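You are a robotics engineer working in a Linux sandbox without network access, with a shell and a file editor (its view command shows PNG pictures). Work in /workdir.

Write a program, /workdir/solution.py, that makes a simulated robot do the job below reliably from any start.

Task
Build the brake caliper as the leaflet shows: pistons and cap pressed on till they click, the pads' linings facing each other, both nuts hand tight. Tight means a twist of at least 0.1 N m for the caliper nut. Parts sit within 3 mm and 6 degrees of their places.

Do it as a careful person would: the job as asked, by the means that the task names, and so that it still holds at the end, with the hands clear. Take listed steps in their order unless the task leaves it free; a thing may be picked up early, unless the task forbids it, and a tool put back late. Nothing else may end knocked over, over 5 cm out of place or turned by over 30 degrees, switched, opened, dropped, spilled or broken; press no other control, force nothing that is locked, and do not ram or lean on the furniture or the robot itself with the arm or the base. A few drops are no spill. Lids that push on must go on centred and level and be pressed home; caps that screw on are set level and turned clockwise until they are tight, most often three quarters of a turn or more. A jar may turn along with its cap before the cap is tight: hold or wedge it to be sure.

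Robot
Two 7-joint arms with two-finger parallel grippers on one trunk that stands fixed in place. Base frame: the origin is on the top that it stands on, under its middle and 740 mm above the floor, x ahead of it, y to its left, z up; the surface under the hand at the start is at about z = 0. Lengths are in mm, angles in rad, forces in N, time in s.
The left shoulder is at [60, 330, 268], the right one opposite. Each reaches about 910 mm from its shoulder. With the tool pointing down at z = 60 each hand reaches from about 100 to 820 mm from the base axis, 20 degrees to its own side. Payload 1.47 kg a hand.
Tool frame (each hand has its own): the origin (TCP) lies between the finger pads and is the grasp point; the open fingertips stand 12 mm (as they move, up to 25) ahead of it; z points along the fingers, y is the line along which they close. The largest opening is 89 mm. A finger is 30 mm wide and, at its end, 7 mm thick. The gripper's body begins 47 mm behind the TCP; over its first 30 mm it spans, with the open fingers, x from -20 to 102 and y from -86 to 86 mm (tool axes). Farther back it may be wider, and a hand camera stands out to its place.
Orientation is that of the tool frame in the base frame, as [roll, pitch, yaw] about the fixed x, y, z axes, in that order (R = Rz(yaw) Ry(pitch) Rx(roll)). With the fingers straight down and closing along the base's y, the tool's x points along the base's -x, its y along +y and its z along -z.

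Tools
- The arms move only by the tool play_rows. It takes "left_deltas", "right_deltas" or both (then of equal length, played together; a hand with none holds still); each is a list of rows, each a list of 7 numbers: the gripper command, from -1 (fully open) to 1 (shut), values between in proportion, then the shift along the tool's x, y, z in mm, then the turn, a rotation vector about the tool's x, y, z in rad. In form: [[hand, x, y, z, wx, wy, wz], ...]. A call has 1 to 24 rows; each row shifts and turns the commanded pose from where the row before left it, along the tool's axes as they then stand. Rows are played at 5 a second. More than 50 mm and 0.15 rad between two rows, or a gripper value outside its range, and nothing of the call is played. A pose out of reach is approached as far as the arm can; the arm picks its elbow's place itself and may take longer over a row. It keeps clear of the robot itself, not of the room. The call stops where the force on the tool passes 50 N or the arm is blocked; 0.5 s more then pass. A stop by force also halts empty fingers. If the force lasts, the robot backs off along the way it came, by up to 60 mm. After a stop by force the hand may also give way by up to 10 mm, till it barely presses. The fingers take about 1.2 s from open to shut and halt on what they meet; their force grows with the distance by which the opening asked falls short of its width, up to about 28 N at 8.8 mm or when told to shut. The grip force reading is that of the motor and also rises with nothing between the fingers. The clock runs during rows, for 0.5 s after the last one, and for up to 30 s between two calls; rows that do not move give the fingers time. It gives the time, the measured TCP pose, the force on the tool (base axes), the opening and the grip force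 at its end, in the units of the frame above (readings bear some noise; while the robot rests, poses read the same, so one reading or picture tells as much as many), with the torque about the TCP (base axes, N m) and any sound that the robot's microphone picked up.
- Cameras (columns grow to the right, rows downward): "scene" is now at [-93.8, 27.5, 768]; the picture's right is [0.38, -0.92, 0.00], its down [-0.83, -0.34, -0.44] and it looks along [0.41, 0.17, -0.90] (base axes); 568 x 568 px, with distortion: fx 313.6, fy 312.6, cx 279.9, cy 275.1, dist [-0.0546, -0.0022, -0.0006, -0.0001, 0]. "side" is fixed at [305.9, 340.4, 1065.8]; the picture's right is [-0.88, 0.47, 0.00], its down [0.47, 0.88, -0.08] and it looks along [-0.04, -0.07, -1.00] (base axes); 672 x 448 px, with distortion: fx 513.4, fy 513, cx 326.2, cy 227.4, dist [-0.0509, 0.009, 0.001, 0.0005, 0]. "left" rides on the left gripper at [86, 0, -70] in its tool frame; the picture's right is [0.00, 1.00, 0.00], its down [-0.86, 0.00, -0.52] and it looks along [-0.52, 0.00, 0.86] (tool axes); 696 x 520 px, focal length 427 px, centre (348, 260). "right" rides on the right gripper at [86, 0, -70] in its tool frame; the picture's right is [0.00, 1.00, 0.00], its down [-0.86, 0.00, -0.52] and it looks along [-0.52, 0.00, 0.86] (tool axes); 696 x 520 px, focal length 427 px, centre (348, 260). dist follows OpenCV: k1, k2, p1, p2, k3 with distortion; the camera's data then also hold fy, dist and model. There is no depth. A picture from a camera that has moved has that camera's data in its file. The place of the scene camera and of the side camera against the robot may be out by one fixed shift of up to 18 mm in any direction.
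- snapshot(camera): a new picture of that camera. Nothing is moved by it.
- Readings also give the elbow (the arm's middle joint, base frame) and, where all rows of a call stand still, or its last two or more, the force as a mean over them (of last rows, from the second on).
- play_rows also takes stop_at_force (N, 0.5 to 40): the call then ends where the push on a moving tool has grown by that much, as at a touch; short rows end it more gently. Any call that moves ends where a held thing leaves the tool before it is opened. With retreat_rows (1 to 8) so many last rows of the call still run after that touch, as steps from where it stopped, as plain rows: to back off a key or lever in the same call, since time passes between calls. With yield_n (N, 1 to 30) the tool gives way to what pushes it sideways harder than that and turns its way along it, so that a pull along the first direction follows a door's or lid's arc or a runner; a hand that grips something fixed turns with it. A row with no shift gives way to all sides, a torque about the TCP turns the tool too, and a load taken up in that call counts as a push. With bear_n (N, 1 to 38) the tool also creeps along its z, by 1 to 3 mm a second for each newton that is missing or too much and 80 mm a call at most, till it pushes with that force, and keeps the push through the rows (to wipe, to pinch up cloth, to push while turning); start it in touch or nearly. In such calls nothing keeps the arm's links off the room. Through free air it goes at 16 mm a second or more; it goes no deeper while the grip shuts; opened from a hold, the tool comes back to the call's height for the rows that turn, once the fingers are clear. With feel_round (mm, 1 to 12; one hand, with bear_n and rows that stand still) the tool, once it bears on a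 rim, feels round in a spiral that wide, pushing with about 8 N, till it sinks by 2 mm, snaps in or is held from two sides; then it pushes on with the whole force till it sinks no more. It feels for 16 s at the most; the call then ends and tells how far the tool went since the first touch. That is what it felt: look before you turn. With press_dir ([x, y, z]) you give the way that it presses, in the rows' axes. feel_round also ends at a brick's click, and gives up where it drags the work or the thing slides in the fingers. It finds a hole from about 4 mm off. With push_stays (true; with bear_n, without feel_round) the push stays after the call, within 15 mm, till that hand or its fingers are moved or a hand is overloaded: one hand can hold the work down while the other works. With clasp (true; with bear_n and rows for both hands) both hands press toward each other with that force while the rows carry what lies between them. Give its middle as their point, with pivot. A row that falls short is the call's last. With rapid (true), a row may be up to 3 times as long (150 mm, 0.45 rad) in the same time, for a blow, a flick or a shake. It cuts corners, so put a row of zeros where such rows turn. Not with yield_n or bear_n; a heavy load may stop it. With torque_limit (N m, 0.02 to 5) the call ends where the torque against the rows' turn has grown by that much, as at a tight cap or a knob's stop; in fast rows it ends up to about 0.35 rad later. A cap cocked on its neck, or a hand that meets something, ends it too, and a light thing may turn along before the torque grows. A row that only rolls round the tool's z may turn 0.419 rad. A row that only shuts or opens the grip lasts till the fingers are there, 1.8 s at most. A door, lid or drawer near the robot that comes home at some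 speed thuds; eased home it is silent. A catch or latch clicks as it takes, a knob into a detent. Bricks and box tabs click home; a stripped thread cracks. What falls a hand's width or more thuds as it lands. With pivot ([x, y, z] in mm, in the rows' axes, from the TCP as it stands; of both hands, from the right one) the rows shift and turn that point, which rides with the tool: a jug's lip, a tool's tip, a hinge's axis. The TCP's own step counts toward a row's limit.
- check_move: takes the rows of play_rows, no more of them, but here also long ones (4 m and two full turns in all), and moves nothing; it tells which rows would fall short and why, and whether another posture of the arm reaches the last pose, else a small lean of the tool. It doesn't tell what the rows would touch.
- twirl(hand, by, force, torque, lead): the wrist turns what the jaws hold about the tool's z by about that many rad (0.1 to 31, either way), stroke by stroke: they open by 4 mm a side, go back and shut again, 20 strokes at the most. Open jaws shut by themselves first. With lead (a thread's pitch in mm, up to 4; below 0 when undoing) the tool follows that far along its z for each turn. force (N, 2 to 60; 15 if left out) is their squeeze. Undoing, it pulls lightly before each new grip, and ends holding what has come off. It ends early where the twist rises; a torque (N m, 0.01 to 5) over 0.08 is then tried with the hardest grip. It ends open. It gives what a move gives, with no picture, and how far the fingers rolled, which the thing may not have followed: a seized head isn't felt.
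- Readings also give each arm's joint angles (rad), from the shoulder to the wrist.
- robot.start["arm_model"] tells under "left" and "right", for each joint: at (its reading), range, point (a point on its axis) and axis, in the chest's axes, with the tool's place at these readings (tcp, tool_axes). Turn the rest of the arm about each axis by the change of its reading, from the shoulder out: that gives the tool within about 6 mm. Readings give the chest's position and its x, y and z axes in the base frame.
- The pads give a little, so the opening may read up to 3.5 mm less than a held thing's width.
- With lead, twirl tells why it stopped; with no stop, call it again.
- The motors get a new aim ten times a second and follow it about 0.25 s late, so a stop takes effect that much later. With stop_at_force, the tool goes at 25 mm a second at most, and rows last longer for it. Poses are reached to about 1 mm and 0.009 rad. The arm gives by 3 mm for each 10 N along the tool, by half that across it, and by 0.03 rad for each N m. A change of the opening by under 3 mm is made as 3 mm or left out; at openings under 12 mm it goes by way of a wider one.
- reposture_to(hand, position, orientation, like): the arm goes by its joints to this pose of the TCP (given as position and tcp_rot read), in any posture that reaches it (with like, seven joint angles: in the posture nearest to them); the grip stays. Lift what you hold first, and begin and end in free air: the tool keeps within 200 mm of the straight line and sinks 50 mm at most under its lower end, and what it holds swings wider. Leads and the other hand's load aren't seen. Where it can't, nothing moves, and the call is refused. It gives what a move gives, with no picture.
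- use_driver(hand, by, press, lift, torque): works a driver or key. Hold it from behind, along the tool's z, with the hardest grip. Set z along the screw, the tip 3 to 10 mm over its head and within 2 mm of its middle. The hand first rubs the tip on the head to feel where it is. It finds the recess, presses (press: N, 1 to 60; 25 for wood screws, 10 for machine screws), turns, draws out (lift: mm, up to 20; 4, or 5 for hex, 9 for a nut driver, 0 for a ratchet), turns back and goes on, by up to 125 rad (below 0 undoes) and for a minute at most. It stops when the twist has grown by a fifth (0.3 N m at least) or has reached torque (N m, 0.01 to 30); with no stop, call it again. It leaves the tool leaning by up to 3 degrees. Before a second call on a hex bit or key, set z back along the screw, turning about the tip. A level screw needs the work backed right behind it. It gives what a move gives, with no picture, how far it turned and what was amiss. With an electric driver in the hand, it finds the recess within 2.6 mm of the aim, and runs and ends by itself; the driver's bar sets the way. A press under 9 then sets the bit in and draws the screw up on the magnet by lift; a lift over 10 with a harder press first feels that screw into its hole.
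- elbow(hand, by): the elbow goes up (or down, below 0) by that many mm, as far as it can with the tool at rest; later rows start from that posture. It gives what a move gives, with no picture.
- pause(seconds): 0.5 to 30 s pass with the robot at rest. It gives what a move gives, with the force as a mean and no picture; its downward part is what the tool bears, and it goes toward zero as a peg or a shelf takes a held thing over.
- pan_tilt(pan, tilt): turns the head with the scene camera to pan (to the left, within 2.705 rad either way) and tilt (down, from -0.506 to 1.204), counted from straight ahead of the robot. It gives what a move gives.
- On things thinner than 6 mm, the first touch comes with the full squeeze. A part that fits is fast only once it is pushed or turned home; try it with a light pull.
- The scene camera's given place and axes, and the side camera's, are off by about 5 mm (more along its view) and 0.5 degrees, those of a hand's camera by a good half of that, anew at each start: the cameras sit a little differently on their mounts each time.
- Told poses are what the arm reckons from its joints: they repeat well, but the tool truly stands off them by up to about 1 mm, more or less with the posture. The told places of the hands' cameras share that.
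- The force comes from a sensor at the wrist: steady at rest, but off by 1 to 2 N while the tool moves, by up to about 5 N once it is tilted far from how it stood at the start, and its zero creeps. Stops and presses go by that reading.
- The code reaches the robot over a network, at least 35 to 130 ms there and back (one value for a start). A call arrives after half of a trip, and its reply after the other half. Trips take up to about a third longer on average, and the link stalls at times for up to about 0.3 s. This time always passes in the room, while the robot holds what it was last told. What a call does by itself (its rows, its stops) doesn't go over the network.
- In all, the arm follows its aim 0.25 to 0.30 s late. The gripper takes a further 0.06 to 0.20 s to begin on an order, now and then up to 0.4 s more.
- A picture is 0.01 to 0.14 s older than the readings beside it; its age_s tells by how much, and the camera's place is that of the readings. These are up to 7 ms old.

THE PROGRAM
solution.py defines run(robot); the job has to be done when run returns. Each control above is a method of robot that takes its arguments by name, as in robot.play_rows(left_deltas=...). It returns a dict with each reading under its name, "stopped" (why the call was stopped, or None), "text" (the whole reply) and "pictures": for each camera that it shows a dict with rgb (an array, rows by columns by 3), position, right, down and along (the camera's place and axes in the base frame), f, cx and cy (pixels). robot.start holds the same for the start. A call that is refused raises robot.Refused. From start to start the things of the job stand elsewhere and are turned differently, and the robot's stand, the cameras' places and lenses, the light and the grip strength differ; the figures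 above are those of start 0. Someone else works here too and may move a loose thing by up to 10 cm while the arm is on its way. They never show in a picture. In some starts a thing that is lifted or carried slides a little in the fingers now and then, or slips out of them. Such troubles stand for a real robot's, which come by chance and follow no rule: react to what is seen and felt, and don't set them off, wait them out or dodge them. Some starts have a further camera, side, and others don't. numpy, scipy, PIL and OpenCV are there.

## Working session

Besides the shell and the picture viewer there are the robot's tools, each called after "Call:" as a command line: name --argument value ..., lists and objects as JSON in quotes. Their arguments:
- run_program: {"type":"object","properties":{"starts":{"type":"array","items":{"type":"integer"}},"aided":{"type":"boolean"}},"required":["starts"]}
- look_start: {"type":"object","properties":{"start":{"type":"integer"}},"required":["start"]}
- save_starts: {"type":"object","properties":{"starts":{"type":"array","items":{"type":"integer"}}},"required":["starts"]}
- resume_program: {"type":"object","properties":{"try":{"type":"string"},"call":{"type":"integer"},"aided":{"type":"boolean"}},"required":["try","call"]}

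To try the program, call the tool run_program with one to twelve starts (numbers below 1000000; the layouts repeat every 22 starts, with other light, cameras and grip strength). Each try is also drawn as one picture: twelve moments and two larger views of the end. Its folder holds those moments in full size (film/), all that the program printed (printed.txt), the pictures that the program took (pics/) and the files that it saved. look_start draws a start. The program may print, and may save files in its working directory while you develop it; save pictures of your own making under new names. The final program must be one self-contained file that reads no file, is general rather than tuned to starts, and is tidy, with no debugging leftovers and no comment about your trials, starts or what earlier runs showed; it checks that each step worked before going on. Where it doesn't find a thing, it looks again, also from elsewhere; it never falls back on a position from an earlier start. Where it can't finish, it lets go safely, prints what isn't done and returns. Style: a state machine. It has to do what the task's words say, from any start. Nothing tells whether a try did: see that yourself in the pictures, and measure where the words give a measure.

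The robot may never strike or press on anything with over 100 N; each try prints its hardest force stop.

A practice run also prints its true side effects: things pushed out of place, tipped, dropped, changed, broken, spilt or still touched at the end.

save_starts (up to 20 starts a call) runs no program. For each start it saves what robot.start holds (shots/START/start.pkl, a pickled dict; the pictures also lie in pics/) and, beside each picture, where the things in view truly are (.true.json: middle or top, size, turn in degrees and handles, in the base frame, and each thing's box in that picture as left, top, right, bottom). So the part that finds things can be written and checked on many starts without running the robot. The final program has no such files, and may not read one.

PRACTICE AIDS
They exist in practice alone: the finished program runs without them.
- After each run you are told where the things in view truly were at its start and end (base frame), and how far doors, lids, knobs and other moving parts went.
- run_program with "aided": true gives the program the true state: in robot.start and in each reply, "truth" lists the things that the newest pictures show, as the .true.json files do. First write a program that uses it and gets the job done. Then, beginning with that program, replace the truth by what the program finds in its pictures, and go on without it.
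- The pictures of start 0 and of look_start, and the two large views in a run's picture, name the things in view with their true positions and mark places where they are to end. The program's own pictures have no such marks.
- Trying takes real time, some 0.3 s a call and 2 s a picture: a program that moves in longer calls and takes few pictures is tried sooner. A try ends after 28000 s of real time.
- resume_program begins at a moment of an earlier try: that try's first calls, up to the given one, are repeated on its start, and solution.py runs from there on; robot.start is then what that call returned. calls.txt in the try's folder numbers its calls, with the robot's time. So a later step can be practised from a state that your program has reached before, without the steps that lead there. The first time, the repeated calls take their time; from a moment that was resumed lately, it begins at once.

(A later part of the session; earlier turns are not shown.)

```bash
cd /workdir; cat > /tmp/a.py <<'E'
import json,pickle,glob,os
for s in sorted(int(x) for x in os.listdir('shots')):
    d=pickle.load(open(f'shots/{s}/start.pkl','rb'))
    print('=====',s,list(d['pictures']), d['left_position'], d['right_position'], d['left_tcp_rot'], d['right_tcp_rot'], d.get('head pan, tilt'))
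    t=json.load(open(f'shots/{s}/pics/000_scene.true.json'))
    for x in sorted(t['things'],key=lambda x:x['name']):
        print('   ',x['name'],x['centre'],x.get('size'),x.get('yaw'),x.get('tilt'),x.get('foot_top_z'))
E
python3 /tmp/a.py; python3 -c "
import pickle
d=pickle.load(open('shots/0/start.pkl','rb'))
for k,v in d.items():
    if k!='pictures': print(k,':',v)
"
```

```text
===== 0 ['scene', 'right', 'left', 'side'] [69.2, 730.5, 313.9] [390.5, 34.3, 329.4] [-3.141, 0.001, 3.14] [-3.142, 0.0, -3.142] [0.393, 1.114]
    bleed nipple cap [222.0, -85.0, 16.0] [12.0, 12.0, 13.0] 9.0 0 [9.0, 22.0]
    brake caliper leaflet [503.0, 331.0, 133.0] [420.0, 193.0, 265.0] -95.0 0 [0.0, 265.0]
    brake pad [276.0, 474.0, 23.0] [76.0, 52.0, 9.0] -95.0 0 [18.0, 27.0]
    brake pad [267.0, 364.0, 23.0] [76.0, 52.0, 9.0] 85.0 180 [18.0, 27.0]
    brake piston [182.0, 502.0, 20.0] [32.0, 32.0, 22.0] -95.0 0 [9.0, 31.0]
    brake piston [177.0, 439.0, 20.0] [32.0, 32.0, 22.0] -95.0 0 [9.0, 31.0]
    caliper body [264.0, 190.0, 60.0] [170.0, 110.0, 120.0] 180.0 0 [0.0, 120.0]
    caliper nut [168.0, -97.0, 15.0] [17.0, 17.0, 12.0] 120.0 0 [9.0, 21.0]
    caliper nut [139.0, -24.0, 8.0] [17.0, 17.0, 12.0] 58.0 96 [-4.0, 19.0]
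    caliper parts board [242.0, -28.0, 9.0] [190.0, 180.0, 18.0] -107.0 0 [0.0, 18.0]
    orange t-shirt [467.0, -48.0, 44.0] None None None None
    outer caliper half [206.0, 65.0, 30.0] [146.0, 56.0, 36.0] 12.0 11 [2.0, 59.0]
===== 1 ['scene', 'right', 'left', 'side'] [67.4, 730.5, 362.3] [386.2, 65.1, 363.2] [3.14, -0.002, -3.136] [3.14, 0.002, 3.141] [0.529, 1.112]
    bleed nipple cap [203.0, 11.0, 16.0] [12.0, 12.0, 13.0] 91.0 0 [9.0, 22.0]
    brake caliper leaflet [503.0, 342.0, 133.0] [420.0, 193.0, 265.0] -91.0 0 [0.0, 265.0]
    brake pad [276.0, 500.0, 23.0] [76.0, 52.0, 9.0] -91.0 0 [18.0, 27.0]
    brake pad [274.0, 390.0, 23.0] [76.0, 52.0, 9.0] 89.0 180 [18.0, 27.0]
    brake piston [180.0, 522.0, 20.0] [32.0, 32.0, 22.0] -91.0 0 [9.0, 31.0]
    brake piston [179.0, 459.0, 20.0] [32.0, 32.0, 22.0] -91.0 0 [9.0, 31.0]
    caliper body [212.0, 223.0, 60.0] [170.0, 110.0, 120.0] -178.0 0 [0.0, 120.0]
    caliper nut [164.0, 2.0, 15.0] [17.0, 17.0, 12.0] 85.0 0 [9.0, 21.0]
    caliper nut [224.0, -62.0, 15.0] [17.0, 17.0, 12.0] -141.0 0 [9.0, 21.0]
    caliper parts board [222.0, -4.0, 9.0] [190.0, 180.0, 18.0] -87.0 0 [0.0, 18.0]
    orange t-shirt [467.0, -47.0, 44.0] None None None None
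    outer caliper half [323.0, 61.0, 24.0] [146.0, 56.0, 36.0] -82.0 12 [-1.0, 49.0]
    pad pin [178.0, 402.0, 32.0] [7.0, 7.0, 45.0] -91.0 0 [9.0, 54.0]
    pad pin [177.0, 362.0, 32.0] [7.0, 7.0, 45.0] -91.0 0 [9.0, 54.0]
===== 2 ['scene', 'right', 'left', 'side'] [68.4, 730.3, 369.9] [390.4, 30.8, 315.2] [-3.14, 0.0, 3.142] [-3.141, 0.0, 3.14] [0.408, 1.189]
    bleed nipple cap [188.0, -9.0, 16.0] [12.0, 12.0, 13.0] 85.0 0 [9.0, 22.0]
    brake caliper leaflet [472.0, 314.0, 133.0] [420.0, 193.0, 265.0] -100.0 0 [0.0, 265.0]
    brake pad [271.0, 490.0, 23.0] [76.0, 52.0, 9.0] -90.0 0 [18.0, 27.0]
    brake pad [271.0, 380.0, 23.0] [76.0, 52.0, 9.0] 90.0 180 [18.0, 27.0]
    brake piston [215.0, 481.0, 20.0] [32.0, 32.0, 22.0] 3.0 0 [9.0, 31.0]
    brake piston [211.0, 386.0, 20.0] [32.0, 32.0, 22.0] -103.0 0 [9.0, 31.0]
    caliper body [219.0, 175.0, 60.0] [170.0, 110.0, 120.0] 3.0 0 [0.0, 120.0]
    caliper nut [325.0, -2.0, 6.0] [17.0, 17.0, 12.0] -113.0 0 [0.0, 12.0]
    caliper nut [213.0, 60.0, 15.0] [17.0, 17.0, 12.0] -139.0 0 [9.0, 21.0]
    caliper parts board [225.0, -15.0, 9.0] [190.0, 180.0, 18.0] -90.0 0 [0.0, 18.0]
    orange t-shirt [467.0, -48.0, 44.0] None None None None
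    outer caliper half [144.0, -98.0, 27.0] [146.0, 56.0, 36.0] 138.0 0 [9.0, 45.0]
    pad pin [175.0, 390.0, 32.0] [7.0, 7.0, 45.0] -90.0 0 [9.0, 54.0]
===== 3 ['scene', 'right', 'left', 'side'] [405.2, 527.7, 310.6] [387.7, 58.4, 281.3] [3.141, 0.002, 3.138] [3.14, 0.0, 3.141] [-0.098, 1.154]
    bleed nipple cap [144.0, -263.0, 16.0] [12.0, 12.0, 13.0] -13.0 0 [9.0, 22.0]
    brake caliper leaflet [493.0, 97.0, 133.0] [420.0, 193.0, 265.0] -91.0 0 [0.0, 265.0]
    brake pad [271.0, 290.0, 23.0] [76.0, 52.0, 9.0] -90.0 0 [18.0, 27.0]
    brake pad [271.0, 180.0, 23.0] [76.0, 52.0, 9.0] 90.0 180 [18.0, 27.0]
    brake pad board [225.0, 235.0, 12.0] [230.0, 180.0, 23.0] -90.0 0 [0.0, 23.0]
    brake piston [175.0, 310.0, 20.0] [32.0, 32.0, 22.0] -90.0 0 [9.0, 31.0]
    brake piston [175.0, 247.0, 20.0] [32.0, 32.0, 22.0] -90.0 0 [9.0, 31.0]
    caliper body [193.0, 3.0, 60.0] [170.0, 110.0, 120.0] -110.0 0 [0.0, 120.0]
    caliper nut [275.0, -245.0, 15.0] [17.0, 17.0, 12.0] -55.0 0 [9.0, 21.0]
    caliper nut [210.0, -222.0, 15.0] [17.0, 17.0, 12.0] 60.0 0 [9.0, 21.0]
    caliper parts board [224.0, -235.0, 9.0] [190.0, 180.0, 18.0] -94.0 0 [0.0, 18.0]
    orange t-shirt [467.0, -248.0, 44.0] None None None None
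    outer caliper half [268.0, -350.0, 25.0] [146.0, 56.0, 36.0] -49.0 7 [-2.0, 52.0]
    pad pin [175.0, 190.0, 32.0] [7.0, 7.0, 45.0] -90.0 0 [9.0, 54.0]
    pad pin [175.0, 150.0, 32.0] [7.0, 7.0, 45.0] -90.0 0 [9.0, 54.0]
===== 4 ['scene', 'right', 'left', 'side'] [401.9, 228.4, 335.4] [359.9, -154.2, 330.9] [3.14, -0.002, 3.138] [-3.141, 0.0, 3.142] [-0.246, 1.166]
    bleed nipple cap [323.0, -352.0, 7.0] [12.0, 12.0, 13.0] -42.0 0 [0.0, 13.0]
    brake caliper leaflet [497.0, -18.0, 133.0] [420.0, 193.0, 265.0] -80.0 0 [0.0, 265.0]
    brake pad [271.0, 190.0, 23.0] [76.0, 52.0, 9.0] -90.0 0 [18.0, 27.0]
    brake pad [271.0, 80.0, 23.0] [76.0, 52.0, 9.0] 90.0 180 [18.0, 27.0]
    brake pad board [225.0, 135.0, 12.0] [230.0, 180.0, 23.0] -90.0 0 [0.0, 23.0]
    brake piston [175.0, 210.0, 20.0] [32.0, 32.0, 22.0] -90.0 0 [9.0, 31.0]
    brake piston [175.0, 147.0, 20.0] [32.0, 32.0, 22.0] -90.0 0 [9.0, 31.0]
    caliper body [166.0, -104.0, 60.0] [170.0, 110.0, 120.0] 55.0 0 [0.0, 120.0]
    caliper nut [309.0, -237.0, 10.0] [17.0, 17.0, 12.0] 37.0 39 [-2.0, 22.0]
    caliper nut [182.0, -431.0, 8.0] [17.0, 17.0, 12.0] 177.0 93 [-4.0, 19.0]
    caliper parts board [215.0, -320.0, 9.0] [190.0, 180.0, 18.0] -87.0 0 [0.0, 18.0]
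    orange t-shirt [467.0, -348.0, 44.0] None None None None
    outer caliper half [261.0, -404.0, 28.0] [146.0, 56.0, 36.0] -90.0 8 [0.0, 57.0]
===== 5 ['scene', 'right', 'left', 'side'] [68.8, 730.5, 358.1] [386.3, 63.1, 360.4] [-3.141, 0.0, 3.141] [-3.141, 0.0, 3.141] [0.426, 1.122]
    bleed nipple cap [217.0, -55.0, 16.0] [12.0, 12.0, 13.0] -31.0 0 [9.0, 22.0]
    brake caliper leaflet [464.0, 373.0, 133.0] [420.0, 193.0, 265.0] -99.0 0 [0.0, 265.0]
    brake pad [271.0, 490.0, 23.0] [76.0, 52.0, 9.0] -90.0 0 [18.0, 27.0]
    brake pad [271.0, 380.0, 23.0] [76.0, 52.0, 9.0] 90.0 180 [18.0, 27.0]
    brake piston [175.0, 510.0, 20.0] [32.0, 32.0, 22.0] -90.0 0 [9.0, 31.0]
    brake piston [208.0, 462.0, 20.0] [32.0, 32.0, 22.0] -167.0 0 [9.0, 31.0]
    caliper body [191.0, 202.0, 60.0] [170.0, 110.0, 120.0] -77.0 0 [0.0, 120.0]
    caliper nut [156.0, -16.0, 15.0] [17.0, 17.0, 12.0] 63.0 0 [9.0, 21.0]
    caliper nut [126.0, -91.0, 6.0] [17.0, 17.0, 12.0] -92.0 0 [0.0, 12.0]
    caliper parts board [225.0, -15.0, 9.0] [190.0, 180.0, 18.0] -90.0 0 [0.0, 18.0]
    orange t-shirt [467.0, -47.0, 44.0] None None None None
    outer caliper half [266.0, 26.0, 35.0] [146.0, 56.0, 36.0] -179.0 17 [9.0, 60.0]
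    pad pin [175.0, 390.0, 32.0] [7.0, 7.0, 45.0] -90.0 0 [9.0, 54.0]
===== 6 ['scene', 'right', 'left', 'side'] [68.5, 730.4, 365.6] [458.2, 67.0, 278.0] [3.141, 0.0, 3.141] [-3.142, 0.0, 3.14] [0.419, 1.152]
    bleed nipple cap [191.0, 27.0, 16.0] [12.0, 12.0, 13.0] -150.0 0 [9.0, 22.0]
    brake caliper leaflet [488.0, 348.0, 133.0] [420.0, 193.0, 265.0] -91.0 0 [0.0, 265.0]
    brake pad [271.0, 490.0, 23.0] [76.0, 52.0, 9.0] -90.0 0 [18.0, 27.0]
    brake pad [271.0, 380.0, 23.0] [76.0, 52.0, 9.0] 90.0 180 [18.0, 27.0]
    brake piston [175.0, 510.0, 20.0] [32.0, 32.0, 22.0] -90.0 0 [9.0, 31.0]
    brake piston [175.0, 447.0, 20.0] [32.0, 32.0, 22.0] -90.0 0 [9.0, 31.0]
    caliper body [244.0, 223.0, 60.0] [170.0, 110.0, 120.0] -5.0 0 [0.0, 120.0]
    caliper nut [137.0, 2.0, 15.0] [17.0, 17.0, 12.0] -54.0 0 [9.0, 21.0]
    caliper nut [147.0, -42.0, 15.0] [17.0, 17.0, 12.0] -117.0 0 [9.0, 21.0]
    caliper parts board [224.0, -28.0, 9.0] [190.0, 180.0, 18.0] -89.0 0 [0.0, 18.0]
    orange t-shirt [467.0, -48.0, 44.0] None None None None
    outer caliper half [187.0, -80.0, 31.0] [146.0, 56.0, 36.0] 57.0 6 [8.0, 55.0]
    pad pin [175.0, 390.0, 32.0] [7.0, 7.0, 45.0] -90.0 0 [9.0, 54.0]
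===== 7 ['scene', 'right', 'left', 'side'] [348.5, 537.9, 330.5] [386.8, 60.0, 361.0] [-3.14, 0.0, -3.14] [-3.141, 0.0, -3.142] [-0.002, 1.121]
    bleed nipple cap [212.0, -155.0, 16.0] [12.0, 12.0, 13.0] -56.0 0 [9.0, 22.0]
    brake caliper leaflet [492.0, 153.0, 133.0] [420.0, 193.0, 265.0] -98.0 0 [0.0, 265.0]
    brake pad [276.0, 285.0, 23.0] [76.0, 52.0, 9.0] -94.0 0 [18.0, 27.0]
    brake pad [269.0, 175.0, 23.0] [76.0, 52.0, 9.0] 86.0 180 [18.0, 27.0]
    brake pad board [227.0, 233.0, 12.0] [230.0, 180.0, 23.0] -94.0 0 [0.0, 23.0]
    brake piston [182.0, 311.0, 20.0] [32.0, 32.0, 22.0] -94.0 0 [9.0, 31.0]
    brake piston [178.0, 248.0, 20.0] [32.0, 32.0, 22.0] -94.0 0 [9.0, 31.0]
    caliper body [209.0, 5.0, 60.0] [170.0, 110.0, 120.0] -98.0 0 [0.0, 120.0]
    caliper nut [125.0, -156.0, 6.0] [17.0, 17.0, 12.0] 110.0 0 [0.0, 12.0]
    caliper nut [153.0, -304.0, 15.0] [17.0, 17.0, 12.0] 163.0 0 [9.0, 21.0]
    orange t-shirt [467.0, -248.0, 44.0] None None None None
    outer caliper half [277.0, -308.0, 27.0] [146.0, 56.0, 36.0] -2.0 0 [9.0, 45.0]
    pad pin [174.0, 192.0, 32.0] [7.0, 7.0, 45.0] -94.0 0 [9.0, 54.0]
    pad pin [171.0, 152.0, 32.0] [7.0, 7.0, 45.0] -94.0 0 [9.0, 54.0]
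===== 8 ['scene', 'right', 'left', 'side'] [376.2, 519.9, 295.9] [454.7, 84.1, 286.2] [3.138, 0.002, -3.14] [3.14, -0.002, 3.14] [-0.028, 1.107]
    bleed nipple cap [130.0, -185.0, 7.0] [12.0, 12.0, 13.0] 177.0 0 [0.0, 13.0]
    brake caliper leaflet [484.0, 144.0, 133.0] [420.0, 193.0, 265.0] -90.0 0 [0.0, 265.0]
    brake pad [271.0, 290.0, 23.0] [76.0, 52.0, 9.0] -90.0 0 [18.0, 27.0]
    brake pad [271.0, 180.0, 23.0] [76.0, 52.0, 9.0] 90.0 180 [18.0, 27.0]
    brake pad board [225.0, 235.0, 12.0] [230.0, 180.0, 23.0] -90.0 0 [0.0, 23.0]
    brake piston [175.0, 310.0, 20.0] [32.0, 32.0, 22.0] -90.0 0 [9.0, 31.0]
    brake piston [175.0, 247.0, 20.0] [32.0, 32.0, 22.0] -90.0 0 [9.0, 31.0]
    caliper body [260.0, 29.0, 60.0] [170.0, 110.0, 120.0] -4.0 0 [0.0, 120.0]
    caliper nut [192.0, -131.0, 15.0] [17.0, 17.0, 12.0] -172.0 0 [9.0, 21.0]
    caliper nut [138.0, -220.0, 10.0] [17.0, 17.0, 12.0] 178.0 40 [0.0, 21.0]
    orange t-shirt [467.0, -248.0, 44.0] None None None None
    outer caliper half [215.0, -250.0, 31.0] [146.0, 56.0, 36.0] 97.0 5 [8.0, 54.0]
    pad pin [175.0, 190.0, 32.0] [7.0, 7.0, 45.0] -90.0 0 [9.0, 54.0]
    pad pin [175.0, 150.0, 32.0] [7.0, 7.0, 45.0] -90.0 0 [9.0, 54.0]
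===== 9 ['scene', 'right', 'left', 'side'] [368.7, 523.4, 313.9] [462.6, 4.8, 266.4] [3.141, 0.0, 3.136] [3.142, 0.0, 3.142] [0.079, 1.148]
    bleed nipple cap [177.0, -251.0, 7.0] [12.0, 12.0, 13.0] 49.0 0 [0.0, 13.0]
    brake caliper leaflet [535.0, 135.0, 133.0] [420.0, 193.0, 265.0] -88.0 0 [0.0, 265.0]
    brake pad [321.0, 340.0, 23.0] [76.0, 52.0, 9.0] -90.0 0 [18.0, 27.0]
    brake pad [321.0, 230.0, 23.0] [76.0, 52.0, 9.0] 90.0 180 [18.0, 27.0]
    brake pad board [275.0, 285.0, 12.0] [230.0, 180.0, 23.0] -90.0 0 [0.0, 23.0]
    brake piston [225.0, 360.0, 20.0] [32.0, 32.0, 22.0] -90.0 0 [9.0, 31.0]
    brake piston [258.0, 278.0, 20.0] [32.0, 32.0, 22.0] 90.0 0 [9.0, 31.0]
    caliper body [212.0, 12.0, 60.0] [170.0, 110.0, 120.0] 175.0 0 [0.0, 120.0]
    caliper nut [243.0, -274.0, 8.0] [17.0, 17.0, 12.0] 83.0 102 [-2.0, 17.0]
    caliper nut [206.0, -153.0, 15.0] [17.0, 17.0, 12.0] 133.0 0 [9.0, 21.0]
    caliper parts board [285.0, -165.0, 9.0] [190.0, 180.0, 18.0] -89.0 0 [0.0, 18.0]
    orange t-shirt [517.0, -198.0, 44.0] None None None None
    outer caliper half [304.0, -275.0, 25.0] [146.0, 56.0, 36.0] 145.0 8 [-2.0, 52.0]
===== 10 ['scene', 'right', 'left', 'side'] [68.2, 730.3, 360.4] [454.3, 87.3, 279.0] [-3.14, 0.0, 3.141] [3.141, 0.0, -3.142] [0.51, 1.094]
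    bleed nipple cap [150.0, -12.0, 16.0] [12.0, 12.0, 13.0] -142.0 0 [9.0, 22.0]
    brake caliper leaflet [468.0, 316.0, 133.0] [420.0, 193.0, 265.0] -90.0 0 [0.0, 265.0]
    brake pad [271.0, 490.0, 23.0] [76.0, 52.0, 9.0] -90.0 0 [18.0, 27.0]
    brake pad [271.0, 380.0, 23.0] [76.0, 52.0, 9.0] 90.0 180 [18.0, 27.0]
    brake piston [175.0, 510.0, 20.0] [32.0, 32.0, 22.0] -90.0 0 [9.0, 31.0]
    brake piston [175.0, 447.0, 20.0] [32.0, 32.0, 22.0] -90.0 0 [9.0, 31.0]
    caliper body [146.0, 178.0, 60.0] [170.0, 110.0, 120.0] 3.0 0 [0.0, 120.0]
    caliper nut [194.0, -104.0, 15.0] [17.0, 17.0, 12.0] -40.0 0 [9.0, 21.0]
    caliper nut [136.0, -102.0, 8.0] [17.0, 17.0, 12.0] -85.0 96 [-4.0, 19.0]
    caliper parts board [229.0, -6.0, 9.0] [190.0, 180.0, 18.0] -82.0 0 [0.0, 18.0]
    orange t-shirt [467.0, -47.0, 44.0] None None None None
    outer caliper half [284.0, 27.0, 36.0] [146.0, 56.0, 36.0] 55.0 0 [18.0, 54.0]
    pad pin [175.0, 390.0, 32.0] [7.0, 7.0, 45.0] -90.0 0 [9.0, 54.0]
    pad pin [175.0, 350.0, 32.0] [7.0, 7.0, 45.0] -90.0 0 [9.0, 54.0]
===== 11 ['scene', 'right', 'left', 'side'] [68.4, 730.5, 364.2] [386.6, 62.1, 285.7] [-3.141, 0.0, 3.142] [3.141, 0.0, -3.141] [0.471, 1.147]
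    bleed nipple cap [235.0, -58.0, 16.0] [12.0, 12.0, 13.0] -135.0 0 [9.0, 22.0]
    brake caliper leaflet [460.0, 278.0, 133.0] [420.0, 193.0, 265.0] -84.0 0 [0.0, 265.0]
    brake pad [271.0, 490.0, 23.0] [76.0, 52.0, 9.0] -90.0 0 [18.0, 27.0]
    brake pad [271.0, 380.0, 23.0] [76.0, 52.0, 9.0] 90.0 180 [18.0, 27.0]
    brake piston [175.0, 510.0, 20.0] [32.0, 32.0, 22.0] -90.0 0 [9.0, 31.0]
    brake piston [175.0, 447.0, 20.0] [32.0, 32.0, 22.0] -90.0 0 [9.0, 31.0]
    caliper body [240.0, 203.0, 60.0] [170.0, 110.0, 120.0] -73.0 0 [0.0, 120.0]
    caliper nut [144.0, -119.0, 10.0] [17.0, 17.0, 12.0] 141.0 37 [-2.0, 22.0]
    caliper nut [125.0, -61.0, 6.0] [17.0, 17.0, 12.0] -99.0 0 [0.0, 12.0]
    caliper parts board [225.0, -15.0, 9.0] [190.0, 180.0, 18.0] -90.0 0 [0.0, 18.0]
    orange t-shirt [467.0, -47.0, 44.0] None None None None
    outer caliper half [227.0, 39.0, 34.0] [146.0, 56.0, 36.0] -16.0 12 [8.0, 60.0]
    pad pin [175.0, 390.0, 32.0] [7.0, 7.0, 45.0] -90.0 0 [9.0, 54.0]
===== 12 ['scene', 'right', 'left', 'side'] [420.4, 194.1, 260.1] [372.0, -125.3, 366.0] [-3.141, 0.0, 3.141] [3.141, 0.002, 3.141] [-0.176, 1.14]
    bleed nipple cap [212.0, -369.0, 16.0] [12.0, 12.0, 13.0] 87.0 0 [9.0, 22.0]
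    brake caliper leaflet [486.0, -12.0, 133.0] [420.0, 193.0, 265.0] -87.0 0 [0.0, 265.0]
    brake pad [271.0, 190.0, 23.0] [76.0, 52.0, 9.0] -90.0 0 [18.0, 27.0]
    brake pad [271.0, 80.0, 23.0] [76.0, 52.0, 9.0] 90.0 180 [18.0, 27.0]
    brake pad board [225.0, 135.0, 12.0] [230.0, 180.0, 23.0] -90.0 0 [0.0, 23.0]
    brake piston [175.0, 210.0, 20.0] [32.0, 32.0, 22.0] -90.0 0 [9.0, 31.0]
    brake piston [175.0, 147.0, 20.0] [32.0, 32.0, 22.0] -90.0 0 [9.0, 31.0]
    caliper body [191.0, -88.0, 60.0] [170.0, 110.0, 120.0] -89.0 0 [0.0, 120.0]
    caliper nut [156.0, -221.0, 15.0] [17.0, 17.0, 12.0] -51.0 0 [9.0, 21.0]
< truncated lines 184-253 >
...-89.0, 365.5] [3.14, -0.002, 3.141] [-3.142, -0.002, 3.141] [-0.122, 1.114]
    bleed nipple cap [235.0, -225.0, 16.0] [12.0, 12.0, 13.0] -20.0 0 [9.0, 22.0]
    brake caliper leaflet [539.0, 109.0, 133.0] [420.0, 193.0, 265.0] -83.0 0 [0.0, 265.0]
    brake pad [321.0, 240.0, 23.0] [76.0, 52.0, 9.0] -90.0 0 [18.0, 27.0]
    brake pad [321.0, 130.0, 23.0] [76.0, 52.0, 9.0] 90.0 180 [18.0, 27.0]
    brake pad board [275.0, 185.0, 12.0] [230.0, 180.0, 23.0] -90.0 0 [0.0, 23.0]
    brake piston [225.0, 260.0, 20.0] [32.0, 32.0, 22.0] -90.0 0 [9.0, 31.0]
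    brake piston [225.0, 197.0, 20.0] [32.0, 32.0, 22.0] -90.0 0 [9.0, 31.0]
    caliper body [201.0, -48.0, 60.0] [170.0, 110.0, 120.0] 101.0 0 [0.0, 120.0]
    caliper nut [210.0, -160.0, 8.0] [17.0, 17.0, 12.0] 97.0 102 [-2.0, 17.0]
    caliper nut [261.0, -353.0, 15.0] [17.0, 17.0, 12.0] 108.0 0 [9.0, 21.0]
    orange t-shirt [517.0, -298.0, 44.0] None None None None
    outer caliper half [337.0, -257.0, 33.0] [146.0, 56.0, 36.0] -172.0 13 [9.0, 56.0]
    pad pin [225.0, 140.0, 32.0] [7.0, 7.0, 45.0] -90.0 0 [9.0, 54.0]
    pad pin [225.0, 100.0, 32.0] [7.0, 7.0, 45.0] -90.0 0 [9.0, 54.0]
===== 18 ['scene', 'right', 'left', 'side'] [369.8, 385.4, 305.2] [386.6, 62.7, 355.7] [3.141, 0.0, -3.14] [-3.141, 0.0, 3.141] [-0.031, 1.131]
    bleed nipple cap [133.0, -205.0, 16.0] [12.0, 12.0, 13.0] 98.0 0 [9.0, 22.0]
    brake caliper leaflet [485.0, 114.0, 133.0] [420.0, 193.0, 265.0] -78.0 0 [0.0, 265.0]
    brake pad [271.0, 290.0, 23.0] [76.0, 52.0, 9.0] -90.0 0 [18.0, 27.0]
    brake pad [271.0, 180.0, 23.0] [76.0, 52.0, 9.0] 90.0 180 [18.0, 27.0]
    brake pad board [225.0, 235.0, 12.0] [230.0, 180.0, 23.0] -90.0 0 [0.0, 23.0]
    brake piston [175.0, 310.0, 20.0] [32.0, 32.0, 22.0] -90.0 0 [9.0, 31.0]
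    brake piston [175.0, 247.0, 20.0] [32.0, 32.0, 22.0] -90.0 0 [9.0, 31.0]
    caliper body [222.0, 13.0, 60.0] [170.0, 110.0, 120.0] -170.0 0 [0.0, 120.0]
    caliper nut [168.0, -303.0, 15.0] [17.0, 17.0, 12.0] 58.0 0 [9.0, 21.0]
    caliper nut [117.0, -174.0, 8.0] [17.0, 17.0, 12.0] 72.0 93 [-4.0, 19.0]
    orange t-shirt [467.0, -247.0, 44.0] None None None None
    outer caliper half [276.0, -261.0, 33.0] [146.0, 56.0, 36.0] 158.0 9 [7.0, 60.0]
===== 19 ['scene', 'right', 'left', 'side'] [379.5, 516.2, 295.6] [496.5, -1.6, 320.2] [-3.139, -0.002, -3.141] [-3.14, 0.002, 3.142] [0.028, 1.03]
    bleed nipple cap [219.0, -264.0, 16.0] [12.0, 12.0, 13.0] -2.0 0 [9.0, 22.0]
    brake caliper leaflet [522.0, 191.0, 133.0] [420.0, 193.0, 265.0] -94.0 0 [0.0, 265.0]
    brake pad [322.0, 352.0, 23.0] [76.0, 52.0, 9.0] -89.0 0 [18.0, 27.0]
    brake pad [324.0, 242.0, 23.0] [76.0, 52.0, 9.0] 91.0 180 [18.0, 27.0]
    brake pad board [277.0, 296.0, 12.0] [230.0, 180.0, 23.0] -89.0 0 [0.0, 23.0]
    brake piston [225.0, 370.0, 20.0] [32.0, 32.0, 22.0] -89.0 0 [9.0, 31.0]
    brake piston [266.0, 202.0, 20.0] [32.0, 32.0, 22.0] -92.0 0 [9.0, 31.0]
    caliper body [268.0, 41.0, 60.0] [170.0, 110.0, 120.0] 37.0 0 [0.0, 120.0]
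    caliper nut [241.0, -205.0, 15.0] [17.0, 17.0, 12.0] -44.0 0 [9.0, 21.0]
    caliper nut [210.0, -144.0, 15.0] [17.0, 17.0, 12.0] -98.0 0 [9.0, 21.0]
    caliper parts board [288.0, -186.0, 9.0] [190.0, 180.0, 18.0] -95.0 0 [0.0, 18.0]
    orange t-shirt [517.0, -198.0, 44.0] None None None None
    outer caliper half [341.0, -285.0, 28.0] [146.0, 56.0, 36.0] -112.0 8 [-1.0, 57.0]
    pad pin [227.0, 250.0, 32.0] [7.0, 7.0, 45.0] -89.0 0 [9.0, 54.0]
    pad pin [228.0, 211.0, 32.0] [7.0, 7.0, 45.0] -89.0 0 [9.0, 54.0]
===== 20 ['scene', 'right', 'left', 'side'] [336.3, 513.8, 369.4] [390.6, 32.4, 317.8] [3.142, 0.0, -3.141] [3.142, 0.0, 3.141] [-0.04, 1.155]
    bleed nipple cap [161.0, -178.0, 16.0] [12.0, 12.0, 13.0] -41.0 0 [9.0, 22.0]
    brake caliper leaflet [483.0, 75.0, 133.0] [420.0, 193.0, 265.0] -87.0 0 [0.0, 265.0]
    brake pad [271.0, 290.0, 23.0] [76.0, 52.0, 9.0] -90.0 0 [18.0, 27.0]
    brake pad [271.0, 180.0, 23.0] [76.0, 52.0, 9.0] 90.0 180 [18.0, 27.0]
    brake pad board [225.0, 235.0, 12.0] [230.0, 180.0, 23.0] -90.0 0 [0.0, 23.0]
    brake piston [175.0, 310.0, 20.0] [32.0, 32.0, 22.0] -90.0 0 [9.0, 31.0]
    brake piston [144.0, 228.0, 20.0] [32.0, 32.0, 22.0] 24.0 0 [9.0, 31.0]
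    caliper body [176.0, 15.0, 60.0] [170.0, 110.0, 120.0] -86.0 0 [0.0, 120.0]
    caliper nut [153.0, -226.0, 15.0] [17.0, 17.0, 12.0] 2.0 0 [9.0, 21.0]
    caliper nut [179.0, -135.0, 15.0] [17.0, 17.0, 12.0] -18.0 0 [9.0, 21.0]
    caliper parts board [239.0, -232.0, 9.0] [190.0, 180.0, 18.0] -99.0 0 [0.0, 18.0]
    orange t-shirt [467.0, -248.0, 44.0] None None None None
    outer caliper half [259.0, -280.0, 34.0] [146.0, 56.0, 36.0] -155.0 9 [6.0, 62.0]
===== 21 ['scene', 'right', 'left', 'side'] [68.8, 730.8, 364.4] [461.2, 31.0, 302.4] [-3.142, -0.002, 3.14] [3.141, -0.002, 3.141] [0.389, 1.107]
    bleed nipple cap [159.0, -118.0, 7.0] [12.0, 12.0, 13.0] 113.0 0 [0.0, 13.0]
    brake caliper leaflet [464.0, 357.0, 133.0] [420.0, 193.0, 265.0] -81.0 0 [0.0, 265.0]
    brake pad [271.0, 490.0, 23.0] [76.0, 52.0, 9.0] -90.0 0 [18.0, 27.0]
    brake pad [271.0, 380.0, 23.0] [76.0, 52.0, 9.0] 90.0 180 [18.0, 27.0]
    brake piston [175.0, 510.0, 20.0] [32.0, 32.0, 22.0] -90.0 0 [9.0, 31.0]
    brake piston [175.0, 447.0, 20.0] [32.0, 32.0, 22.0] -90.0 0 [9.0, 31.0]
    caliper body [183.0, 203.0, 60.0] [170.0, 110.0, 120.0] 95.0 0 [0.0, 120.0]
    caliper nut [136.0, 45.0, 15.0] [17.0, 17.0, 12.0] 44.0 0 [9.0, 21.0]
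    caliper nut [214.0, -59.0, 15.0] [17.0, 17.0, 12.0] 76.0 0 [9.0, 21.0]
    caliper parts board [225.0, -15.0, 9.0] [190.0, 180.0, 18.0] -90.0 0 [0.0, 18.0]
    orange t-shirt [467.0, -48.0, 44.0] None None None None
    outer caliper half [264.0, 54.0, 27.0] [146.0, 56.0, 36.0] -10.0 0 [9.0, 45.0]
    pad pin [175.0, 390.0, 32.0] [7.0, 7.0, 45.0] -90.0 0 [9.0, 54.0]
    pad pin [175.0, 350.0, 32.0] [7.0, 7.0, 45.0] -90.0 0 [9.0, 54.0]
===== 22 ['scene', 'right', 'left', 'side'] [68.3, 730.8, 361.7] [463.2, 6.2, 339.0] [3.14, 0.0, -3.141] [-3.141, 0.002, 3.14] [0.574, 1.138]
    bleed nipple cap [222.0, -85.0, 16.0] [12.0, 12.0, 13.0] 9.0 0 [9.0, 22.0]
    brake caliper leaflet [503.0, 331.0, 133.0] [420.0, 193.0, 265.0] -95.0 0 [0.0, 265.0]
    brake pad [276.0, 474.0, 23.0] [76.0, 52.0, 9.0] -95.0 0 [18.0, 27.0]
    brake pad [267.0, 364.0, 23.0] [76.0, 52.0, 9.0] 85.0 180 [18.0, 27.0]
    brake piston [182.0, 502.0, 20.0] [32.0, 32.0, 22.0] -95.0 0 [9.0, 31.0]
    brake piston [177.0, 439.0, 20.0] [32.0, 32.0, 22.0] -95.0 0 [9.0, 31.0]
    caliper body [264.0, 190.0, 60.0] [170.0, 110.0, 120.0] 180.0 0 [0.0, 120.0]
    caliper nut [168.0, -97.0, 15.0] [17.0, 17.0, 12.0] 120.0 0 [9.0, 21.0]
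    caliper nut [139.0, -24.0, 8.0] [17.0, 17.0, 12.0] 58.0 96 [-4.0, 19.0]
    caliper parts board [242.0, -28.0, 9.0] [190.0, 180.0, 18.0] -107.0 0 [0.0, 18.0]
    orange t-shirt [467.0, -48.0, 44.0] None None None None
    outer caliper half [206.0, 65.0, 30.0] [146.0, 56.0, 36.0] 12.0 11 [2.0, 59.0]
    pad pin [172.0, 382.0, 32.0] [7.0, 7.0, 45.0] -95.0 0 [9.0, 54.0]
    pad pin [169.0, 342.0, 32.0] [7.0, 7.0, 45.0] -95.0 0 [9.0, 54.0]
===== 23 ['scene', 'right', 'left', 'side'] [68.5, 730.5, 324.8] [389.5, 44.2, 327.5] [-3.142, 0.0, -3.142] [3.142, 0.0, 3.14] [0.539, 1.1]
    bleed nipple cap [203.0, 11.0, 16.0] [12.0, 12.0, 13.0] 91.0 0 [9.0, 22.0]
    brake caliper leaflet [503.0, 342.0, 133.0] [420.0, 193.0, 265.0] -91.0 0 [0.0, 265.0]
    brake pad [276.0, 500.0, 23.0] [76.0, 52.0, 9.0] -91.0 0 [18.0, 27.0]
    brake pad [274.0, 390.0, 23.0] [76.0, 52.0, 9.0] 89.0 180 [18.0, 27.0]
    brake piston [180.0, 522.0, 20.0] [32.0, 32.0, 22.0] -91.0 0 [9.0, 31.0]
    brake piston [179.0, 459.0, 20.0] [32.0, 32.0, 22.0] -91.0 0 [9.0, 31.0]
    caliper body [212.0, 222.0, 60.0] [170.0, 110.0, 120.0] -178.0 0 [0.0, 120.0]
    caliper nut [164.0, 2.0, 15.0] [17.0, 17.0, 12.0] 85.0 0 [9.0, 21.0]
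    caliper nut [224.0, -62.0, 15.0] [17.0, 17.0, 12.0] -141.0 0 [9.0, 21.0]
    caliper parts board [222.0, -4.0, 9.0] [190.0, 180.0, 18.0] -87.0 0 [0.0, 18.0]
    orange t-shirt [467.0, -48.0, 44.0] None None None None
    outer caliper half [323.0, 61.0, 24.0] [146.0, 56.0, 36.0] -82.0 12 [-1.0, 49.0]
    pad pin [178.0, 402.0, 32.0] [7.0, 7.0, 45.0] -91.0 0 [9.0, 54.0]
    pad pin [177.0, 362.0, 32.0] [7.0, 7.0, 45.0] -91.0 0 [9.0, 54.0]
===== 24 ['scene', 'right', 'left', 'side'] [69.1, 730.4, 344.7] [386.7, 61.3, 310.6] [-3.141, 0.0, 3.14] [-3.141, 0.0, 3.142] [0.272, 1.157]
    bleed nipple cap [188.0, -9.0, 16.0] [12.0, 12.0, 13.0] 85.0 0 [9.0, 22.0]
    brake caliper leaflet [472.0, 314.0, 133.0] [420.0, 193.0, 265.0] -100.0 0 [0.0, 265.0]
    brake pad [271.0, 490.0, 23.0] [76.0, 52.0, 9.0] -90.0 0 [18.0, 27.0]
    brake pad [271.0, 380.0, 23.0] [76.0, 52.0, 9.0] 90.0 180 [18.0, 27.0]
    brake piston [215.0, 481.0, 20.0] [32.0, 32.0, 22.0] 3.0 0 [9.0, 31.0]
    brake piston [211.0, 386.0, 20.0] [32.0, 32.0, 22.0] -103.0 0 [9.0, 31.0]
    caliper body [219.0, 175.0, 60.0] [170.0, 110.0, 120.0] 3.0 0 [0.0, 120.0]
    caliper nut [325.0, -2.0, 6.0] [17.0, 17.0, 12.0] -113.0 0 [0.0, 12.0]
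    caliper nut [213.0, 60.0, 15.0] [17.0, 17.0, 12.0] -139.0 0 [9.0, 21.0]
    caliper parts board [225.0, -15.0, 9.0] [190.0, 180.0, 18.0] -90.0 0 [0.0, 18.0]
    orange t-shirt [467.0, -48.0, 44.0] None None None None
    outer caliper half [144.0, -98.0, 27.0] [146.0, 56.0, 36.0] 138.0 0 [9.0, 45.0]
    pad pin [175.0, 390.0, 32.0] [7.0, 7.0, 45.0] -90.0 0 [9.0, 54.0]
    pad pin [175.0, 350.0, 32.0] [7.0, 7.0, 45.0] -90.0 0 [9.0, 54.0]
===== 25 ['scene', 'right', 'left', 'side'] [367.4, 542.8, 370.4] [387.3, 55.6, 332.6] [-3.14, 0.0, 3.14] [-3.142, 0.0, -3.142] [-0.087, 1.161]
    bleed nipple cap [144.0, -263.0, 16.0] [12.0, 12.0, 13.0] -13.0 0 [9.0, 22.0]
    brake caliper leaflet [493.0, 97.0, 133.0] [420.0, 193.0, 265.0] -91.0 0 [0.0, 265.0]
    brake pad [271.0, 290.0, 23.0] [76.0, 52.0, 9.0] -90.0 0 [18.0, 27.0]
    brake pad [271.0, 180.0, 23.0] [76.0, 52.0, 9.0] 90.0 180 [18.0, 27.0]
    brake pad board [225.0, 235.0, 12.0] [230.0, 180.0, 23.0] -90.0 0 [0.0, 23.0]
    brake piston [175.0, 310.0, 20.0] [32.0, 32.0, 22.0] -90.0 0 [9.0, 31.0]
    brake piston [175.0, 247.0, 20.0] [32.0, 32.0, 22.0] -90.0 0 [9.0, 31.0]
    caliper body [193.0, 3.0, 60.0] [170.0, 110.0, 120.0] -110.0 0 [0.0, 120.0]
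    caliper nut [275.0, -245.0, 15.0] [17.0, 17.0, 12.0] -55.0 0 [9.0, 21.0]
    caliper nut [210.0, -222.0, 15.0] [17.0, 17.0, 12.0] 60.0 0 [9.0, 21.0]
    orange t-shirt [467.0, -248.0, 44.0] None None None None
    outer caliper half [268.0, -350.0, 25.0] [146.0, 56.0, 36.0] -49.0 7 [-2.0, 52.0]
    pad pin [175.0, 190.0, 32.0] [7.0, 7.0, 45.0] -90.0 0 [9.0, 54.0]
    pad pin [175.0, 150.0, 32.0] [7.0, 7.0, 45.0] -90.0 0 [9.0, 54.0]
===== 44 ['scene', 'right', 'left', 'side'] [69.3, 730.3, 354.5] [389.0, 47.3, 277.1] [3.142, 0.0, 3.138] [-3.142, 0.0, 3.139] [0.372, 1.059]
    bleed nipple cap [222.0, -85.0, 16.0] [12.0, 12.0, 13.0] 9.0 0 [9.0, 22.0]
    brake caliper leaflet [503.0, 331.0, 133.0] [420.0, 193.0, 265.0] -95.0 0 [0.0, 265.0]
    brake pad [276.0, 474.0, 23.0] [76.0, 52.0, 9.0] -95.0 0 [18.0, 27.0]
    brake pad [267.0, 364.0, 23.0] [76.0, 52.0, 9.0] 85.0 180 [18.0, 27.0]
    brake piston [182.0, 502.0, 20.0] [32.0, 32.0, 22.0] -95.0 0 [9.0, 31.0]
    brake piston [177.0, 439.0, 20.0] [32.0, 32.0, 22.0] -95.0 0 [9.0, 31.0]
    caliper body [264.0, 190.0, 60.0] [170.0, 110.0, 120.0] 180.0 0 [0.0, 120.0]
    caliper nut [168.0, -97.0, 15.0] [17.0, 17.0, 12.0] 120.0 0 [9.0, 21.0]
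    caliper nut [139.0, -24.0, 8.0] [17.0, 17.0, 12.0] 58.0 96 [-4.0, 19.0]
    caliper parts board [242.0, -28.0, 9.0] [190.0, 180.0, 18.0] -107.0 0 [0.0, 18.0]
    orange t-shirt [467.0, -48.0, 44.0] None None None None
    outer caliper half [206.0, 65.0, 30.0] [146.0, 56.0, 36.0] 12.0 11 [2.0, 59.0]
    pad pin [172.0, 382.0, 32.0] [7.0, 7.0, 45.0] -95.0 0 [9.0, 54.0]
stopped : None
text : time_s: 0.0
left_position: [69.2, 730.5, 313.9]
left_tcp_rot: [-3.141, 0.001, 3.14]
left_force: [0.0, 0.0, 0.0]
left_moment: [0.0, 0.0, 0.0]
left_finger_gap: 88.8
left_grip_force: 0.1
left_joint angles: [-1.515, -0.267, -0.03, 2.072, -0.007, 1.337, 1.599]
left_elbow: [57.2, 302.9, 563.9]
right_position: [390.5, 34.3, 329.4]
right_tcp_rot: [-3.142, 0.0, -3.142]
right_force: [0.0, 0.0, 0.0]
right_moment: [0.0, 0.0, 0.0]
right_finger_gap: 88.8
right_grip_force: 0.1
right_joint angles: [0.763, 0.042, 0.073, 1.702, -0.003, 1.398, -2.304]
right_elbow: [104.1, -283.0, 559.0]
chest position: [0.0, 0.0, 267.9]
chest axes: [[1.0, -0.0002, 0.0], [0.0002, 1.0, 0.0], [0.0, 0.0, 1.0]]
head pan, tilt: [0.393, 1.114]
time_s : 0.0
left_position : [69.2, 730.5, 313.9]
left_tcp_rot : [-3.141, 0.001, 3.14]
left_force : [0.0, 0.0, 0.0]
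left_moment : [0.0, 0.0, 0.0]
left_finger_gap : 88.8
left_grip_force : 0.1
left_joint angles : [-1.515, -0.267, -0.03, 2.072, -0.007, 1.337, 1.599]
left_elbow : [57.2, 302.9, 563.9]
right_position : [390.5, 34.3, 329.4]
right_tcp_rot : [-3.142, 0.0, -3.142]
right_force : [0.0, 0.0, 0.0]
right_moment : [0.0, 0.0, 0.0]
right_finger_gap : 88.8
right_grip_force : 0.1
right_joint angles : [0.763, 0.042, 0.073, 1.702, -0.003, 1.398, -2.304]
right_elbow : [104.1, -283.0, 559.0]
chest position : [0.0, 0.0, 267.9]
chest axes : [[1.0, -0.0002, 0.0], [0.0002, 1.0, 0.0], [0.0, 0.0, 1.0]]
head pan, tilt : [0.393, 1.114]
arm_model : {'left': {'at': [-1.51442, -0.26721, -0.02967, 2.07101, -0.00698, 1.33692, 1.59872], 'range': [[-3.05433, 3.05433], [-2.02458, 2.05949], [-3.05433, 3.05433], [-0.05236, 3.15905], [-3.05433, 3.05433], [-1.65806, 3.10669], [-3.05433, 3.05433]], 'point': [[60.0, 330.0, 0.0], [60.0, 330.0, 0.0], [55.6, 252.8, 282.6], [56.9, 303.4, 296.5], [66.7, 654.4, 292.8], [66.7, 654.4, 292.8], [69.1, 730.4, 195.8]], 'axis': [[0.0, 0.0, -1.0], [-0.9984, 0.0564, 0.0], [0.0149, 0.2636, -0.9645], [-0.9996, 0.0278, -0.0078], [-0.0288, -0.9725, 0.231], [-0.9996, 0.0294, -0.0011], [-0.0011, -0.0007, 1.0]], 'slides': [False, False, False, False, False, False, False], 'tcp': [69.2, 730.5, 46.0], 'tool_axes': [[-1.0, 0.0014, -0.0011], [0.0014, 1.0, 0.0007], [0.0011, 0.0007, -1.0]]}, 'right': {'at': [0.76271, 0.04224, 0.07348, 1.70117, -0.00314, 1.39783, -2.30453], 'range': [[-3.05433, 3.05433], [-2.02458, 2.05949], [-3.05433, 3.05433], [-0.05236, 3.15905], [-3.05433, 3.05433], [-1.65806, 3.10669], [-3.05433, 3.05433]], 'point': [[60.0, -330.0, 0.0], [60.0, -330.0, 0.0], [69.0, -321.4, 292.8], [104.1, -282.5, 290.6], [339.3, -22.3, 308.1], [339.3, -22.3, 308.1], [390.2, 34.2, 211.1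]], 'axis': [[0.0, 0.0, 1.0], [-0.6909, 0.7229, 0.0], [0.0306, 0.0292, 0.9991], [-0.742, 0.6704, 0.0031], [0.66, 0.7314, -0.1717], [-0.7424, 0.67, 0.0001], [0.0002, 0.0003, -1.0]], 'slides': [False, False, False, False, False, False, False], 'tcp': [390.2, 34.2, 61.3], 'tool_axes': [[-1.0, 0.0003, -0.0002], [0.0003, 1.0, 0.0003], [0.0002, 0.0003, -1.0]]}}
```

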